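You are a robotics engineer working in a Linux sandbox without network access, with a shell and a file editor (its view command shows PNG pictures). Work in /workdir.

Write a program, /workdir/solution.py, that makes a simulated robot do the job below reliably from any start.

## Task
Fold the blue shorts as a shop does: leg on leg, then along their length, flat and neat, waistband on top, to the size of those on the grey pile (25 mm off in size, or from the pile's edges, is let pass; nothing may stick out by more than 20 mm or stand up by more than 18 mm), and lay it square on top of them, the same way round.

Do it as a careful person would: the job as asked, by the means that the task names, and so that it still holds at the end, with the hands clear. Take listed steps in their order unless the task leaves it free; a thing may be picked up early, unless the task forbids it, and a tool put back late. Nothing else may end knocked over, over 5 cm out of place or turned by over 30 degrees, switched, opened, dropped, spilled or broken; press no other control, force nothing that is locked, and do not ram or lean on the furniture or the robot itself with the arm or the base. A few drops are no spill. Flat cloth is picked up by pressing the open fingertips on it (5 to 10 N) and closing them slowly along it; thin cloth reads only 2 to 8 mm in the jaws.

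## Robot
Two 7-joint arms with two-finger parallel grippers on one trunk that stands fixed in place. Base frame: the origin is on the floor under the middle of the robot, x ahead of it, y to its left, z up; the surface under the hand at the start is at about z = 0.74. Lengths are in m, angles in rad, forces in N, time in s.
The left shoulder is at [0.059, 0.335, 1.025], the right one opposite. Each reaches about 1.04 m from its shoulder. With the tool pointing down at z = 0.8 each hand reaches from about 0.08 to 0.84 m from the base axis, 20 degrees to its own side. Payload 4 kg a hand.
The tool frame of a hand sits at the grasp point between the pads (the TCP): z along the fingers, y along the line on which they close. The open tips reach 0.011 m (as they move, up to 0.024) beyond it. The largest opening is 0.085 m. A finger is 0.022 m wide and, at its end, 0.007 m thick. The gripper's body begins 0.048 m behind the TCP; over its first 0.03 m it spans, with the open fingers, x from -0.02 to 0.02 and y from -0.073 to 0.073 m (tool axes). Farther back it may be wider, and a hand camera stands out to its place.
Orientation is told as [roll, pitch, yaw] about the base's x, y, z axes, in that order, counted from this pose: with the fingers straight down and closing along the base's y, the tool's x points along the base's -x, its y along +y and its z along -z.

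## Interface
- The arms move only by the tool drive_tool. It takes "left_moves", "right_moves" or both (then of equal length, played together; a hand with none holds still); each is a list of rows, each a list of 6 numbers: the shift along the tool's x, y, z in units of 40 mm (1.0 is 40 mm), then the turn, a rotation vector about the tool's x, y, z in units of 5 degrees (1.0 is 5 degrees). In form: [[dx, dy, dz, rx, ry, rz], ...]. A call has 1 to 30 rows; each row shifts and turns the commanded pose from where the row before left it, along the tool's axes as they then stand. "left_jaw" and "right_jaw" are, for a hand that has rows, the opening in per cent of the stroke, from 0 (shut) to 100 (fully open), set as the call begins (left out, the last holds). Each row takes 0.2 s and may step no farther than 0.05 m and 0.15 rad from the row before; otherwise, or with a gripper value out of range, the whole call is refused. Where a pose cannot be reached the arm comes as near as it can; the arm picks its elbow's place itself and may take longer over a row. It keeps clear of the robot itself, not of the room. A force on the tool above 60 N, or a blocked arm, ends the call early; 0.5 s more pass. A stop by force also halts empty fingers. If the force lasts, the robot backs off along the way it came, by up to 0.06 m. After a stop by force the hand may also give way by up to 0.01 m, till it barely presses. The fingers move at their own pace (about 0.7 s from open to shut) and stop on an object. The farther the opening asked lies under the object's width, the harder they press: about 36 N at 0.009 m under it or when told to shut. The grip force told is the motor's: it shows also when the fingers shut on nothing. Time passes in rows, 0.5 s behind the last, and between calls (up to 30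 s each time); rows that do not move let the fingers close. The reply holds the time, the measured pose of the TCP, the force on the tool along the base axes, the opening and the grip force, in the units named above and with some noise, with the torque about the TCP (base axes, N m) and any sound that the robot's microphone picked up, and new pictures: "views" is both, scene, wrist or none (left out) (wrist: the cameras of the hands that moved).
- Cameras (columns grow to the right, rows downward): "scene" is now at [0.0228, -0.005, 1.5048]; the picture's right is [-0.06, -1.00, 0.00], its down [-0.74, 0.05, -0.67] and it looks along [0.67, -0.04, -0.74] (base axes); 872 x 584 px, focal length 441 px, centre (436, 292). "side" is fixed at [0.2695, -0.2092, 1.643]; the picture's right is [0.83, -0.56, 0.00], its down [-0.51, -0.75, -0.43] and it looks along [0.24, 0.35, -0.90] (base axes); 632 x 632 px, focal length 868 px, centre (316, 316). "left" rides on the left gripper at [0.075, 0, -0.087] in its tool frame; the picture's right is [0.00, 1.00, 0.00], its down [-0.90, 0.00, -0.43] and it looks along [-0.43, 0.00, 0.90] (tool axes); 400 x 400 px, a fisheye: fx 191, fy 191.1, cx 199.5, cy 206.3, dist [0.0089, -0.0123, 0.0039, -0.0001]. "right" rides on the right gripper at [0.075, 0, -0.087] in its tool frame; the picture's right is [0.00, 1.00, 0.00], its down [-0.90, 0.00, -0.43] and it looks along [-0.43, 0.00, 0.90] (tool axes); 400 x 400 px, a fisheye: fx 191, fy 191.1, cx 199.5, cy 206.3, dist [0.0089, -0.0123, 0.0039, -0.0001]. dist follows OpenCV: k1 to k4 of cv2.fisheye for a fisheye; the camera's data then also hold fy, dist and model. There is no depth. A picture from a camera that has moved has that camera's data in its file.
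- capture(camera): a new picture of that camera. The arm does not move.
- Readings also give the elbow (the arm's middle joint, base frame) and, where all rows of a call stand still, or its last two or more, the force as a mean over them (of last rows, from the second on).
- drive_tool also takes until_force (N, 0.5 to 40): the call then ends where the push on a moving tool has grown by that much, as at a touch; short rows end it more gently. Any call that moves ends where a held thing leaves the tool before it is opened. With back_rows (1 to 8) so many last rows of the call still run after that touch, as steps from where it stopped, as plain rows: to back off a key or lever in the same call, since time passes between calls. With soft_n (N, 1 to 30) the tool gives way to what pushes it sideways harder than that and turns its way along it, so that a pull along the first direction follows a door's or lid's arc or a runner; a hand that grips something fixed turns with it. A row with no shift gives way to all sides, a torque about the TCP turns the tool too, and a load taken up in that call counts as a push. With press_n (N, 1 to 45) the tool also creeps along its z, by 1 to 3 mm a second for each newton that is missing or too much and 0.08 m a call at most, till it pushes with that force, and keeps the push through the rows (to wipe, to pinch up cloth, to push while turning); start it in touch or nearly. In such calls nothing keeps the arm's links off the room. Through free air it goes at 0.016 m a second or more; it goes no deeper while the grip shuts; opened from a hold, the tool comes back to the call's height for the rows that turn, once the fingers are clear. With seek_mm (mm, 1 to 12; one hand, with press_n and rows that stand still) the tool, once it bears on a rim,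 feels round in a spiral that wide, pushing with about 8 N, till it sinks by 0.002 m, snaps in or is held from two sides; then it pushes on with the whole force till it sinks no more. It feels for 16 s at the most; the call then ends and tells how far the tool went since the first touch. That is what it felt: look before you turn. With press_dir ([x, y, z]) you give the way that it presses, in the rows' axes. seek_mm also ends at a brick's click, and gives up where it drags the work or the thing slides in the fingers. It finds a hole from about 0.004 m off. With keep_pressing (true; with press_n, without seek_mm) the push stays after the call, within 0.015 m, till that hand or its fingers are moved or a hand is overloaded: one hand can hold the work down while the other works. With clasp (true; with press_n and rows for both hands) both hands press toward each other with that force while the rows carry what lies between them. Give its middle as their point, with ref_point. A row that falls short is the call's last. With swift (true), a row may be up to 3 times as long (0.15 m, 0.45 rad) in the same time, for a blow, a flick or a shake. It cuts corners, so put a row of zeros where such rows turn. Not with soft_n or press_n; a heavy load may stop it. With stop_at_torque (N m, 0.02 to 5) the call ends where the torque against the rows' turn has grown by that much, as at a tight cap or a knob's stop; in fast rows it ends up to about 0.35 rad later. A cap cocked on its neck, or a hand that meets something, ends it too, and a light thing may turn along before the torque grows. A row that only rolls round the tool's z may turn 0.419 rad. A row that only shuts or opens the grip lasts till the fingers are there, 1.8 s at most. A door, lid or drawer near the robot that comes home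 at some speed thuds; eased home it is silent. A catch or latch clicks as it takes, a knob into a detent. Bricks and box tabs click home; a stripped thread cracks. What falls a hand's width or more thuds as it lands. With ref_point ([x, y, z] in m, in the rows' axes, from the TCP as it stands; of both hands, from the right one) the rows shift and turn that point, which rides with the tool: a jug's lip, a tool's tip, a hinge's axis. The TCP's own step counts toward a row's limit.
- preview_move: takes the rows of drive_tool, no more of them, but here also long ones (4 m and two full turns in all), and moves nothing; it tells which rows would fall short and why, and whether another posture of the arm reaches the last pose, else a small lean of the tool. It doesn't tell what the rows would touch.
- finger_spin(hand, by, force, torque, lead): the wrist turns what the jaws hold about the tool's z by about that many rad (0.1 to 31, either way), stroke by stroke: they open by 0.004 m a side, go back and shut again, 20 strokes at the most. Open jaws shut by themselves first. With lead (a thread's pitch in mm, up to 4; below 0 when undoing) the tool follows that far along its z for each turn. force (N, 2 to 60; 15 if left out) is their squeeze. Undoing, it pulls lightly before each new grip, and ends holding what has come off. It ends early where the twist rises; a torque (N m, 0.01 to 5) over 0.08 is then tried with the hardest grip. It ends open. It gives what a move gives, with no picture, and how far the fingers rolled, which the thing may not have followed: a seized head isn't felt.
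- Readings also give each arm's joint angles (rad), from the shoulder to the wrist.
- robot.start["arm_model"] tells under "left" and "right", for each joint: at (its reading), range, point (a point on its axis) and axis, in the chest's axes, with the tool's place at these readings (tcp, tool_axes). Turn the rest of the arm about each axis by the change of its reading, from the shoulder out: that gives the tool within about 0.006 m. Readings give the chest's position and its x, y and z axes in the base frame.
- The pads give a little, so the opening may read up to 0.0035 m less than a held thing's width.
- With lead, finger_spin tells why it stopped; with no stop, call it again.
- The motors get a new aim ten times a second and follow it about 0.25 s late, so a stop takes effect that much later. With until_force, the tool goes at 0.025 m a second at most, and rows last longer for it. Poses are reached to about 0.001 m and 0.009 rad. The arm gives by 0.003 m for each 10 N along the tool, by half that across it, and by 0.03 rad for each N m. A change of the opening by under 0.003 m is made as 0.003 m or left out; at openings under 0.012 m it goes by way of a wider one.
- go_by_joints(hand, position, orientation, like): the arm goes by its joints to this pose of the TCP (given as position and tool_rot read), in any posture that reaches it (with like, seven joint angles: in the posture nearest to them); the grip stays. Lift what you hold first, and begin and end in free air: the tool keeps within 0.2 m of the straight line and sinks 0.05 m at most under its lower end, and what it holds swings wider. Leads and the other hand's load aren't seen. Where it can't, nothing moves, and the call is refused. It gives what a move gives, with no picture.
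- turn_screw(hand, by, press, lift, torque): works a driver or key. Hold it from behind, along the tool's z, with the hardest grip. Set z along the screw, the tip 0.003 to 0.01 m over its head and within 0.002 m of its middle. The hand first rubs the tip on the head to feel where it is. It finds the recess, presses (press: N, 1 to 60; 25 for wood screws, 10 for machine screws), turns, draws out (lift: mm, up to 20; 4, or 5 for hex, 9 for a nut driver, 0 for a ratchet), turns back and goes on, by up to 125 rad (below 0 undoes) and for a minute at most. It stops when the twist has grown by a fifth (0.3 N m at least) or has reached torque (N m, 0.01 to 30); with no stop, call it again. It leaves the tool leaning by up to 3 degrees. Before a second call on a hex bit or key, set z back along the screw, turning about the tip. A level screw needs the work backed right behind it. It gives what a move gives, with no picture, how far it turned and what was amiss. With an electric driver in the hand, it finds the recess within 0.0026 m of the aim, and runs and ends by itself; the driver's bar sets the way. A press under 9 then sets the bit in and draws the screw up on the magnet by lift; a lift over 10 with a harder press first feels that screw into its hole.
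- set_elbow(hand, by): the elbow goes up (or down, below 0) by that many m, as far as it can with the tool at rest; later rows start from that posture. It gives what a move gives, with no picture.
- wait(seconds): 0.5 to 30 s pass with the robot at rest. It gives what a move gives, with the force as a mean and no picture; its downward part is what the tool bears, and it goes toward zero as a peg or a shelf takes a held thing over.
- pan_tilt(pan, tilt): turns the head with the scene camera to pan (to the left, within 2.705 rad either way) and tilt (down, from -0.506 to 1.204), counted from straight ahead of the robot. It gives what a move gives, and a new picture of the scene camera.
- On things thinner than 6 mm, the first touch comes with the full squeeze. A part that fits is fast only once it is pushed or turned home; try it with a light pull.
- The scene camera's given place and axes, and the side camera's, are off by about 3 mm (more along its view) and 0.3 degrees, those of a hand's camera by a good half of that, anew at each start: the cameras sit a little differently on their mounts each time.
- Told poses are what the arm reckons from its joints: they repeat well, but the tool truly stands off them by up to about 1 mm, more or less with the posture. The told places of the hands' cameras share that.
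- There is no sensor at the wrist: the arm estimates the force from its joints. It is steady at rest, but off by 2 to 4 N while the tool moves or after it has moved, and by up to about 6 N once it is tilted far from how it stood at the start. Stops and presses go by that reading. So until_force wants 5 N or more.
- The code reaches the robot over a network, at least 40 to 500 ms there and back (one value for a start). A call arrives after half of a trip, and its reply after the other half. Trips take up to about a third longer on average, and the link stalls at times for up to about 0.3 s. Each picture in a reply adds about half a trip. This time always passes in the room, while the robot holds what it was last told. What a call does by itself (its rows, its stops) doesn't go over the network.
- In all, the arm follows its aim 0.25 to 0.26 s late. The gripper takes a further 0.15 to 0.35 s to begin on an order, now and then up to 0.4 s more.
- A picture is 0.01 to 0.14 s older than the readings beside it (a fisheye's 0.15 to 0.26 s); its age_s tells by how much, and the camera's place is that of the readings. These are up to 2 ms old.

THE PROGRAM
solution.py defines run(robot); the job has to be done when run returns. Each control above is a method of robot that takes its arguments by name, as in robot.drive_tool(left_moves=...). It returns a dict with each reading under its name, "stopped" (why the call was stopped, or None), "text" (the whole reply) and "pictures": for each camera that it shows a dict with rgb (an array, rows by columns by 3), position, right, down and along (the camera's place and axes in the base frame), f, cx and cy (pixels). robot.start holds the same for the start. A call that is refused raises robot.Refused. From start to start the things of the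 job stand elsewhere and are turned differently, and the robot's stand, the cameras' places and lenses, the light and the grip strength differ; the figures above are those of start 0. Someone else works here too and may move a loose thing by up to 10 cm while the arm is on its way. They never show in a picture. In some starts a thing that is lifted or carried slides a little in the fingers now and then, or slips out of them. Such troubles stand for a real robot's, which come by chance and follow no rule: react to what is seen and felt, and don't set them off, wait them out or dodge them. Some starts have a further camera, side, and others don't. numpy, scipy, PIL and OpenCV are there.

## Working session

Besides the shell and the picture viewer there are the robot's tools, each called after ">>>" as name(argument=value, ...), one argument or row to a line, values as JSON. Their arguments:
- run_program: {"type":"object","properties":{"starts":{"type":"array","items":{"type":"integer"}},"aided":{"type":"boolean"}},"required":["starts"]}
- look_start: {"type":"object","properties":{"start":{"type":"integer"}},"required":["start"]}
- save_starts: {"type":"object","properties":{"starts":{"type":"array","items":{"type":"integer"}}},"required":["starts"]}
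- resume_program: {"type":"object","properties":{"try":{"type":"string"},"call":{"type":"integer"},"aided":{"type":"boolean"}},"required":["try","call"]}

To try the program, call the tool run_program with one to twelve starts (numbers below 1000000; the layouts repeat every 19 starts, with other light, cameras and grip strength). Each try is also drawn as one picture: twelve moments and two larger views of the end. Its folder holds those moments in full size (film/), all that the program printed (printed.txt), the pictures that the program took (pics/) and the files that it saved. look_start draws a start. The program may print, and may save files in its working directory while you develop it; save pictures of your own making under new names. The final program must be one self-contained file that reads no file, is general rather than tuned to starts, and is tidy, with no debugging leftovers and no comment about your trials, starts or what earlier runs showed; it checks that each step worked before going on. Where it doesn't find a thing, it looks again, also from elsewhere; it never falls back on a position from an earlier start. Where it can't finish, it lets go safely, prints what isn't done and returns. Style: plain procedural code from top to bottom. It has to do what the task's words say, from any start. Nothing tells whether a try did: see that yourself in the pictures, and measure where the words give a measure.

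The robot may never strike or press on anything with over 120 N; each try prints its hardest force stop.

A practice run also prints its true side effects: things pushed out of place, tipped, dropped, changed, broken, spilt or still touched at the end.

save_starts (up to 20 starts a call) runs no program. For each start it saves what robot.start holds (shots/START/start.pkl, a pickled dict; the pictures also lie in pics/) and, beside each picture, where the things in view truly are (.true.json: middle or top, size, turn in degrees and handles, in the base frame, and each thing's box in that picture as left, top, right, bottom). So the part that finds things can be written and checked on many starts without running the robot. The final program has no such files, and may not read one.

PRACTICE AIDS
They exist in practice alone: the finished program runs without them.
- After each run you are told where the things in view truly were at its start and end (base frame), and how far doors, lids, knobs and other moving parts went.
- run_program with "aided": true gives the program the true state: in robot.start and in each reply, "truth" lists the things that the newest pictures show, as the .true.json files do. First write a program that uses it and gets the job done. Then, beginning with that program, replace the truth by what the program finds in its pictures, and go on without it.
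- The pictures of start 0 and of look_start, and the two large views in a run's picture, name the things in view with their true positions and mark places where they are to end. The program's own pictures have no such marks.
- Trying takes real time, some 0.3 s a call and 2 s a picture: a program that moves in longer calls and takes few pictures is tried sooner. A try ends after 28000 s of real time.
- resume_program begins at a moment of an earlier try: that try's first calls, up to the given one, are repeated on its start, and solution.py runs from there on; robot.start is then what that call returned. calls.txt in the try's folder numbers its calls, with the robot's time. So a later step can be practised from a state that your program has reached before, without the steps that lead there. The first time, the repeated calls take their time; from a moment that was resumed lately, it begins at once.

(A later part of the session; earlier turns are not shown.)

```bash
cd /workdir; grep -v PIC runs/015_start0/log.txt | cut -c1-290; ZOOM=170 PX=320 COLS=5 python3 dev/seq.py 015_start0 left,right,scene 1 13; OUT=dev/v2.png ZOOM=170 PX=320 COLS=5 python3 dev/seq.py 015_start0 left,right,scene 14 40
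```

```text
[0|158.8|  12]    TRUTH 0.777 0.47 [[0.789, -0.185, 0.755], [0.809, -0.224, 0.742], [0.365, -0.056, 0.76], [0.38, -0.064, 0.758]] [0.391, 0.081, 0.746] [[0.369, 0.09, 0.758], [0.352, -0.071, 0.754], [0.807, -0.236, 0.746], [0.82, 0.037, 0.753]]
[0|158.8|  12] HALF [0.368, 0.093, -0.013] 0.929
[1|161.8|  19]    TRUTH 0.777 0.47 [[0.789, -0.185, 0.755], [0.809, -0.224, 0.742], [0.365, -0.056, 0.76], [0.38, -0.064, 0.758]] [0.391, 0.081, 0.746] [[0.369, 0.09, 0.758], [0.352, -0.071, 0.754], [0.807, -0.236, 0.746], [0.82, 0.037, 0.753]]
[1|161.8|  19]   drive 10 views=wrist left_ja=76 right_j=76 swift=True  ('l', [0.392, 0.076, 0.848, 0.055, -0.551, -1.604], [0.2, -1.1, -1.6], 0.0657, [-0.5, -1.2, 0.3]) ('r', [0.39, -0.069, 0.848, 0.07, 0.55, 1.577], [-0.6, -2.0, 0.3], 0.0652, [-0.3, -0.9, 0.9])
[1|161.8|  19] edge 0.0 {'left': np.float64(0.0017203734221965575), 'right': np.float64(-0.011947706557375336)}
[2|163.6|  30]   drive 3   ('l', [0.394, 0.076, 0.765, 0.055, -0.551, -1.604], [-1.1, -0.9, -1.8], 0.0657, [-0.1, -0.5, 0.1]) ('r', [0.378, -0.069, 0.765, 0.07, 0.55, 1.577], [-0.7, -1.2, 1.7], 0.0652, [-0.1, -0.6, 1.0])
[3|164.6|  46]    TRUTH 0.777 0.47 [[0.789, -0.185, 0.755], [0.809, -0.224, 0.742], [0.366, -0.057, 0.76], [0.379, -0.064, 0.757]] [0.392, 0.082, 0.745] [[0.371, 0.091, 0.757], [0.352, -0.071, 0.754], [0.807, -0.236, 0.746], [0.82, 0.037, 0.753]]
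[3|164.6|  46]   drive 2 press_n=6 views=wrist  ('l', [0.394, 0.072, 0.763, 0.058, -0.554, -1.603], [0.4, -0.5, 1.8], 0.0657, [-0.1, -0.5, 0.1]) ('r', [0.375, -0.068, 0.763, 0.064, 0.547, 1.577], [-0.7, -1.6, 0.8], 0.0652, [-0.1, -0.6, 1.0])
[4|166.3|  73]    TRUTH 0.777 0.47 [[0.789, -0.184, 0.755], [0.809, -0.224, 0.742], [0.369, -0.057, 0.763], [0.38, -0.063, 0.76]] [0.394, 0.083, 0.748] [[0.377, 0.092, 0.752], [0.363, -0.071, 0.753], [0.807, -0.236, 0.746], [0.82, 0.038, 0.753]]
[4|166.3|  73]   drive 2 press_n=6 views=wrist left_ja=57 right_j=57  ('l', [0.4, 0.077, 0.766, 0.073, -0.555, -1.609], [-2.7, -1.3, 0.9], 0.0491, [-0.1, -0.5, 0.1]) ('r', [0.384, -0.071, 0.766, 0.088, 0.546, 1.583], [-1.5, -1.0, 2.8], 0.0468, [-0.1, -0.6, 1.0])
[5|168.0| 100]    TRUTH 0.776 0.46 [[0.79, -0.18, 0.754], [0.809, -0.224, 0.742], [0.374, -0.056, 0.766], [0.382, -0.062, 0.766]] [0.399, 0.08, 0.759] [[0.383, 0.089, 0.754], [0.381, -0.081, 0.754], [0.807, -0.236, 0.747], [0.815, 0.044, 0.755]]
[5|168.0| 100]   drive 2 press_n=6 views=wrist left_ja=38 right_j=38  ('l', [0.401, 0.076, 0.768, 0.099, -0.552, -1.622], [-4.2, 0.2, 8.7], 0.0336, [-0.0, -0.4, 0.2]) ('r', [0.386, -0.07, 0.768, 0.114, 0.558, 1.599], [-3.3, -2.3, 4.1], 0.0323, [-0.1, -0.6, 1.0])
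[6|169.7| 128]    TRUTH 0.781 0.45 [[0.79, -0.18, 0.754], [0.809, -0.224, 0.742], [0.389, -0.057, 0.772], [0.391, -0.06, 0.77]] [0.412, 0.081, 0.768] [[0.402, 0.091, 0.753], [0.392, -0.086, 0.75], [0.807, -0.236, 0.747], [0.815, 0.044, 0.754]]
[6|169.7| 128]   drive 2 press_n=6 views=wrist left_ja=19 right_j=19  ('l', [0.41, 0.079, 0.768, 0.189, -0.558, -1.649], [-1.0, -2.8, 2.8], 0.0155, [0.1, -0.2, 0.4]) ('r', [0.394, -0.071, 0.768, 0.21, 0.553, 1.612], [-2.4, -0.1, 2.9], 0.016, [-0.0, -0.5, 1.0])
[7|170.9| 145]    TRUTH 0.781 0.45 [[0.79, -0.18, 0.754], [0.809, -0.224, 0.742], [0.395, -0.057, 0.772], [0.398, -0.059, 0.77]] [0.413, 0.08, 0.768] [[0.414, 0.094, 0.763], [0.398, -0.092, 0.741], [0.807, -0.236, 0.747], [0.815, 0.044, 0.755]]
[7|170.9| 145]   drive 2 press_n=6 views=wrist left_ja=0 right_j=0  ('l', [0.411, 0.078, 0.768, 0.26, -0.557, -1.667], [-0.6, -1.4, 7.3], 0.0092, [0.3, -0.1, 0.6]) ('r', [0.398, -0.072, 0.768, 0.182, 0.546, 1.619], [-0.1, 0.7, 5.1], 0.0076, [-0.1, -0.5, 1.0])
[7|170.9| 145] depth {'left': np.float64(0.04755986892724121), 'right': np.float64(0.048146166080899104)} {'left': np.float64(0.04928024234943777), 'right': np.float64(0.03619845952352377)}
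[8|173.8| 185]    TRUTH 0.955 0.36 [[0.717, -0.157, 0.754], [0.739, -0.2, 0.742], [0.408, -0.059, 0.947], [0.41, -0.061, 0.944]] [0.42, 0.081, 0.931] [[0.415, 0.094, 0.905], [0.425, -0.129, 0.869], [0.738, -0.213, 0.748], [0.727, 0.067, 0.755]]
[8|173.8| 185]   drive 7 views=both  ('l', [0.42, 0.079, 0.936, -0.187, -0.551, -1.527], [0.1, -1.4, -3.1], 0.008, [-0.6, -1.5, 0.5]) ('r', [0.411, -0.073, 0.945, -0.172, 0.556, 1.501], [-0.1, -0.5, -0.9], 0.0071, [-0.5, -1.2, 0.9])
[9|177.7| 232]    TRUTH 0.797 0.26 [[0.72, -0.16, 0.755], [0.739, -0.2, 0.742], [0.771, -0.063, 0.79], [0.773, -0.066, 0.785]] [0.764, 0.076, 0.782] [[0.572, 0.085, 0.765], [0.568, -0.193, 0.744], [0.738, -0.213, 0.747], [0.765, 0.09, 0.766]]
[9|177.7| 232]   drive 15 views=both  ('l', [0.764, 0.074, 0.789, 0.082, -0.552, -1.612], [-0.9, -5.5, -0.6], 0.0076, [-0.1, -1.3, 1.2]) ('r', [0.776, -0.077, 0.789, 0.097, 0.55, 1.586], [-2.7, 2.1, 1.4], 0.0071, [-0.1, -0.9, 1.3])
[10|179.4| 245]   drive 1 left_ja=41 right_j=41  ('l', [0.764, 0.074, 0.789, 0.082, -0.552, -1.612], [-0.4, -1.3, -1.8], 0.0349, [-0.1, -1.3, 1.2]) ('r', [0.776, -0.077, 0.789, 0.097, 0.55, 1.586], [-0.8, -0.4, 0.0], 0.0351, [-0.1, -0.9, 1.3])
[11|181.3| 258]   drive 5   ('l', [0.806, 0.095, 0.873, 0.082, -0.552, -1.612], [0.4, -1.8, -0.6], 0.0349, [0.1, -1.3, 1.4]) ('r', [0.817, -0.099, 0.873, 0.097, 0.55, 1.586], [0.0, 0.1, -0.3], 0.0351, [0.1, -0.9, 1.4])
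[12|185.3| 261]   drive 9 swift=True  ('l', [0.38, 0.57, 1.08, 0.0, 0.0, 0.0], [-2.2, -0.7, -0.7], 0.0349, [-1.4, -1.2, 0.2])
[13|187.9| 265]    TRUTH 0.785 0.3 [[0.72, -0.16, 0.755], [0.739, -0.2, 0.742], [0.825, -0.069, 0.757], [0.828, -0.063, 0.754]] [0.81, 0.081, 0.75] [[0.819, 0.086, 0.755], [0.572, 0.085, 0.765], [0.568, -0.193, 0.744], [0.738, -0.213, 0.747]]
[13|187.9| 265]   drive 8 views=wrist swift=True  ('r', [0.6, -0.091, 1.054, 0.0, 0.0, 0.424], [0.5, 0.2, -0.3], 0.0351, [0.4, 0.1, 0.0])
[13|187.9| 265] FOLDED [0.695, -0.06, -0.027] 0.805 0.067 [-0.136, -0.141] [0.134, 0.154] [0.154, 0.425] 0.095
[14|190.8| 270]    TRUTH 0.785 0.3 [[0.72, -0.16, 0.755], [0.739, -0.2, 0.742], [0.825, -0.069, 0.757], [0.828, -0.063, 0.754]] [0.81, 0.081, 0.75] [[0.819, 0.086, 0.755], [0.572, 0.085, 0.765], [0.568, -0.193, 0.744], [0.738, -0.213, 0.747]]
[14|190.8| 270]   drive 10 views=wrist left_ja=71 right_j=71 swift=True  ('l', [0.581, 0.065, 0.853, 0.14, -0.607, -1.654], [-0.2, -2.2, 0.1], 0.0596, [-0.4, -1.2, 0.8]) ('r', [0.574, -0.157, 0.851, 0.182, 0.146, 1.557], [0.3, -0.1, -0.3], 0.0601, [0.1, -0.2, 1.2])
[14|190.8| 270] edge -0.137 {'left': np.float64(-0.12768750357077432), 'right': np.float64(-0.13223474752708816)}
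[15|192.3| 276]   drive 3   ('l', [0.59, 0.065, 0.77, 0.14, -0.607, -1.654], [1.2, -1.3, 0.8], 0.0596, [-0.4, -1.1, 0.8]) ('r', [0.579, -0.157, 0.768, 0.182, 0.146, 1.557], [0.1, 0.1, 3.1], 0.0603, [0.1, -0.2, 1.2])
[16|193.3| 288]    TRUTH 0.781 0.3 [[0.721, -0.161, 0.755], [0.739, -0.2, 0.742], [0.825, -0.069, 0.757], [0.828, -0.063, 0.754]] [0.811, 0.081, 0.75] [[0.576, 0.086, 0.763], [0.568, -0.194, 0.743], [0.738, -0.213, 0.747], [0.819, 0.086, 0.755]]
[16|193.3| 288]   drive 2 press_n=6 views=wrist  ('l', [0.591, 0.065, 0.767, 0.137, -0.602, -1.646], [-0.6, 2.3, 6.6], 0.0603, [-0.4, -1.1, 0.8]) ('r', [0.577, -0.159, 0.765, 0.174, 0.146, 1.553], [-0.4, -0.4, 6.5], 0.0603, [0.1, -0.2, 1.2])
[17|195.0| 305]    TRUTH 0.781 0.29 [[0.721, -0.16, 0.755], [0.739, -0.2, 0.742], [0.824, -0.068, 0.756], [0.827, -0.062, 0.754]] [0.808, 0.082, 0.75] [[0.817, 0.087, 0.755], [0.574, 0.084, 0.764], [0.57, -0.194, 0.743], [0.738, -0.213, 0.747]]
[17|195.0| 305]   drive 2 press_n=6 views=wrist left_ja=53 right_j=53  ('l', [0.592, 0.064, 0.769, 0.182, -0.614, -1.669], [-2.0, 0.6, 5.1], 0.0435, [-0.4, -1.1, 0.7]) ('r', [0.582, -0.158, 0.768, 0.229, 0.141, 1.558], [-2.3, -1.7, 4.0], 0.0433, [0.2, -0.2, 1.1])
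[18|196.8| 323]    TRUTH 0.784 0.29 [[0.722, -0.16, 0.755], [0.74, -0.2, 0.742], [0.824, -0.068, 0.756], [0.827, -0.062, 0.754]] [0.809, 0.082, 0.75] [[0.817, 0.087, 0.755], [0.592, 0.091, 0.77], [0.579, -0.192, 0.741], [0.739, -0.212, 0.747]]
[18|196.8| 323]   drive 2 press_n=6 views=wrist left_ja=35 right_j=35  ('l', [0.598, 0.066, 0.77, 0.266, -0.622, -1.702], [-3.8, -0.5, 5.3], 0.03, [-0.4, -0.9, 0.7]) ('r', [0.585, -0.158, 0.77, 0.33, 0.149, 1.569], [-2.8, -0.4, 3.0], 0.03, [0.2, -0.1, 1.1])
[19|198.5| 339]    TRUTH 0.785 0.28 [[0.725, -0.159, 0.755], [0.744, -0.199, 0.742], [0.822, -0.07, 0.756], [0.826, -0.062, 0.754]] [0.808, 0.082, 0.751] [[0.598, 0.092, 0.77], [0.581, -0.19, 0.744], [0.743, -0.211, 0.747], [0.817, 0.087, 0.755]]
[19|198.5| 339]   drive 2 press_n=6 views=wrist left_ja=18 right_j=18  ('l', [0.6, 0.067, 0.769, 0.382, -0.627, -1.742], [-2.2, -3.8, 2.3], 0.0172, [-0.1, -0.5, 0.6]) ('r', [0.587, -0.157, 0.769, 0.455, 0.145, 1.579], [-1.3, -0.8, -0.2], 0.0155, [0.3, 0.0, 1.1])
[20|200.7| 360]    TRUTH 0.787 0.27 [[0.726, -0.159, 0.755], [0.745, -0.199, 0.742], [0.82, -0.071, 0.756], [0.824, -0.063, 0.754]] [0.807, 0.081, 0.751] [[0.816, 0.086, 0.756], [0.601, 0.091, 0.773], [0.582, -0.186, 0.745], [0.744, -0.211, 0.747]]
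[20|200.7| 360]   drive 2 press_n=6 views=wrist left_ja=0 right_j=0  ('l', [0.601, 0.066, 0.77, 0.378, -0.628, -1.741], [-1.8, 0.2, 6.6], 0.0092, [-0.2, -0.5, 0.6]) ('r', [0.589, -0.156, 0.77, 0.453, 0.141, 1.582], [-0.5, 0.1, 6.6], 0.0084, [0.3, 0.0, 1.1])
[20|200.7| 360] depth {'left': np.float64(0.03968241965553293), 'right': np.float64(0.03974691475425671)}
[21|204.6| 401]    TRUTH 1.085 0.1 [[0.802, -0.161, 0.908], [0.761, -0.203, 0.881], [0.818, -0.072, 0.834], [0.809, -0.058, 0.827]] [0.834, 0.076, 0.86] [[0.759, 0.084, 1.07], [0.74, -0.187, 0.885], [0.774, -0.206, 0.881], [0.855, 0.075, 0.858]]
[21|204.6| 401]   drive 11 views=both  ('l', [0.768, 0.063, 1.075, 0.289, -0.619, -1.708], [1.2, -4.2, -2.7], 0.0084, [-0.1, -1.3, 1.2]) ('r', [0.76, -0.163, 1.075, 0.351, 0.143, 1.57], [0.0, 2.0, -0.5], 0.0076, [0.1, -0.3, 1.3])
[22|208.4| 439]    TRUTH 1.082 0.1 [[0.705, -0.58, 0.909], [0.665, -0.623, 0.88], [0.72, -0.488, 0.837], [0.707, -0.474, 0.829]] [0.757, -0.352, 0.869] [[0.675, -0.339, 1.061], [0.644, -0.608, 0.883], [0.678, -0.626, 0.88], [0.775, -0.359, 0.866]]
[22|208.4| 439]   drive 14 views=both  ('l', [0.681, -0.36, 1.072, 0.689, -0.769, -1.99], [0.4, -3.7, -4.6], 0.0084, [0.6, -0.8, 0.7]) ('r', [0.664, -0.586, 1.075, 0.265, 0.12, 1.468], [1.0, 2.3, -1.7], 0.0076, [-0.6, -0.3, 1.9])
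[23|213.4| 540]    TRUTH 0.82 0.28 [[0.528, -0.568, 0.791], [0.532, -0.613, 0.788], [0.613, -0.489, 0.789], [0.618, -0.472, 0.786]] [0.612, -0.329, 0.786] [[0.391, -0.304, 0.802], [0.36, -0.576, 0.808], [0.532, -0.613, 0.788], [0.621, -0.324, 0.787]]
[23|213.4| 540]   drive 14 views=both  ('l', [0.398, -0.326, 0.811, 0.567, -0.728, -1.935], [1.1, -3.5, -0.7], 0.0084, [1.7, 0.8, -0.1]) ('r', [0.371, -0.551, 0.812, 0.613, 0.139, 1.511], [1.8, 0.3, -0.2], 0.0076, [-1.7, -0.9, 2.7])
[24|215.8| 586]    TRUTH 0.817 0.29 [[0.528, -0.568, 0.79], [0.532, -0.615, 0.786], [0.614, -0.489, 0.789], [0.619, -0.472, 0.786]] [0.612, -0.328, 0.784] [[0.393, -0.301, 0.804], [0.353, -0.576, 0.806], [0.532, -0.615, 0.786], [0.621, -0.323, 0.785]]
[24|215.8| 586]   drive 1 views=wrist left_ja=35 right_j=35  ('l', [0.398, -0.326, 0.811, 0.567, -0.728, -1.935], [-0.5, -2.7, -2.0], 0.0304, [1.7, 0.8, -0.1]) ('r', [0.371, -0.551, 0.812, 0.613, 0.139, 1.511], [0.3, -0.7, -2.5], 0.0295, [-1.7, -0.9, 2.7])
[25|220.2| 642]    TRUTH 0.81 0.3 [[0.528, -0.568, 0.79], [0.532, -0.615, 0.786], [0.614, -0.489, 0.789], [0.618, -0.472, 0.786]] [0.612, -0.329, 0.785] [[0.387, -0.298, 0.787], [0.347, -0.576, 0.789], [0.532, -0.615, 0.786], [0.621, -0.323, 0.786]]
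[25|220.2| 642]   drive 5 views=wrist  ('l', [0.329, -0.317, 0.891, 0.567, -0.728, -1.935], [-0.3, -2.4, -0.1], 0.0304, [1.6, 0.5, 0.8]) ('r', [0.302, -0.542, 0.892, 0.613, 0.139, 1.511], [-2.2, -0.7, -2.3], 0.0295, [-2.2, -1.2, 2.6])
[26|224.3| 647]   drive 11 swift=True  ('l', [0.38, 0.57, 1.08, 0.0, 0.0, 0.0], [-1.2, -0.6, 0.0], 0.0304, [-0.1, 0.8, 0.8])
[27|228.8| 654]    TRUTH 0.81 0.3 [[0.528, -0.568, 0.79], [0.532, -0.615, 0.786], [0.614, -0.489, 0.789], [0.618, -0.472, 0.786]] [0.612, -0.329, 0.785] [[0.387, -0.298, 0.787], [0.347, -0.576, 0.789], [0.532, -0.615, 0.786], [0.621, -0.323, 0.786]]
[27|228.8| 654]   drive 11 views=wrist swift=True  ('r', [0.413, -0.445, 1.054, 0.0, 0.0, -0.302], [-0.5, -1.3, 0.2], 0.0295, [-0.6, -0.4, -0.1])
[27|228.8| 654] FOLDED [0.49, -0.459, -0.111] 0.916 0.068 [-0.133, -0.148] [0.131, 0.152] [-0.0, 0.004] 0.011
[28|231.0| 656]   drive 2 swift=True  ('l', [0.38, 0.57, 1.08, 0.0, 0.0, 0.0], [-2.1, 1.3, -2.2], 0.0304, [-0.1, 0.8, 0.8]) ('r', [0.38, -0.57, 1.08, 0.0, 0.0, 0.0], [0.0, -1.1, 0.0], 0.0295, [-1.2, -0.7, 0.4])
[29|237.1| 663] posture left [0.379, 0.57, 1.08, -0.002, -0.002, -0.002] [-1.456, 0.468, -1.264, 1.478, 0.443, 1.522, 0.202]
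[30|237.1| 665]    TRUTH 0.81 0.3 [[0.528, -0.568, 0.79], [0.532, -0.615, 0.786], [0.614, -0.489, 0.789], [0.618, -0.472, 0.786]] [0.612, -0.329, 0.785] [[0.387, -0.298, 0.787], [0.347, -0.576, 0.789], [0.532, -0.615, 0.786], [0.621, -0.323, 0.786]]
```

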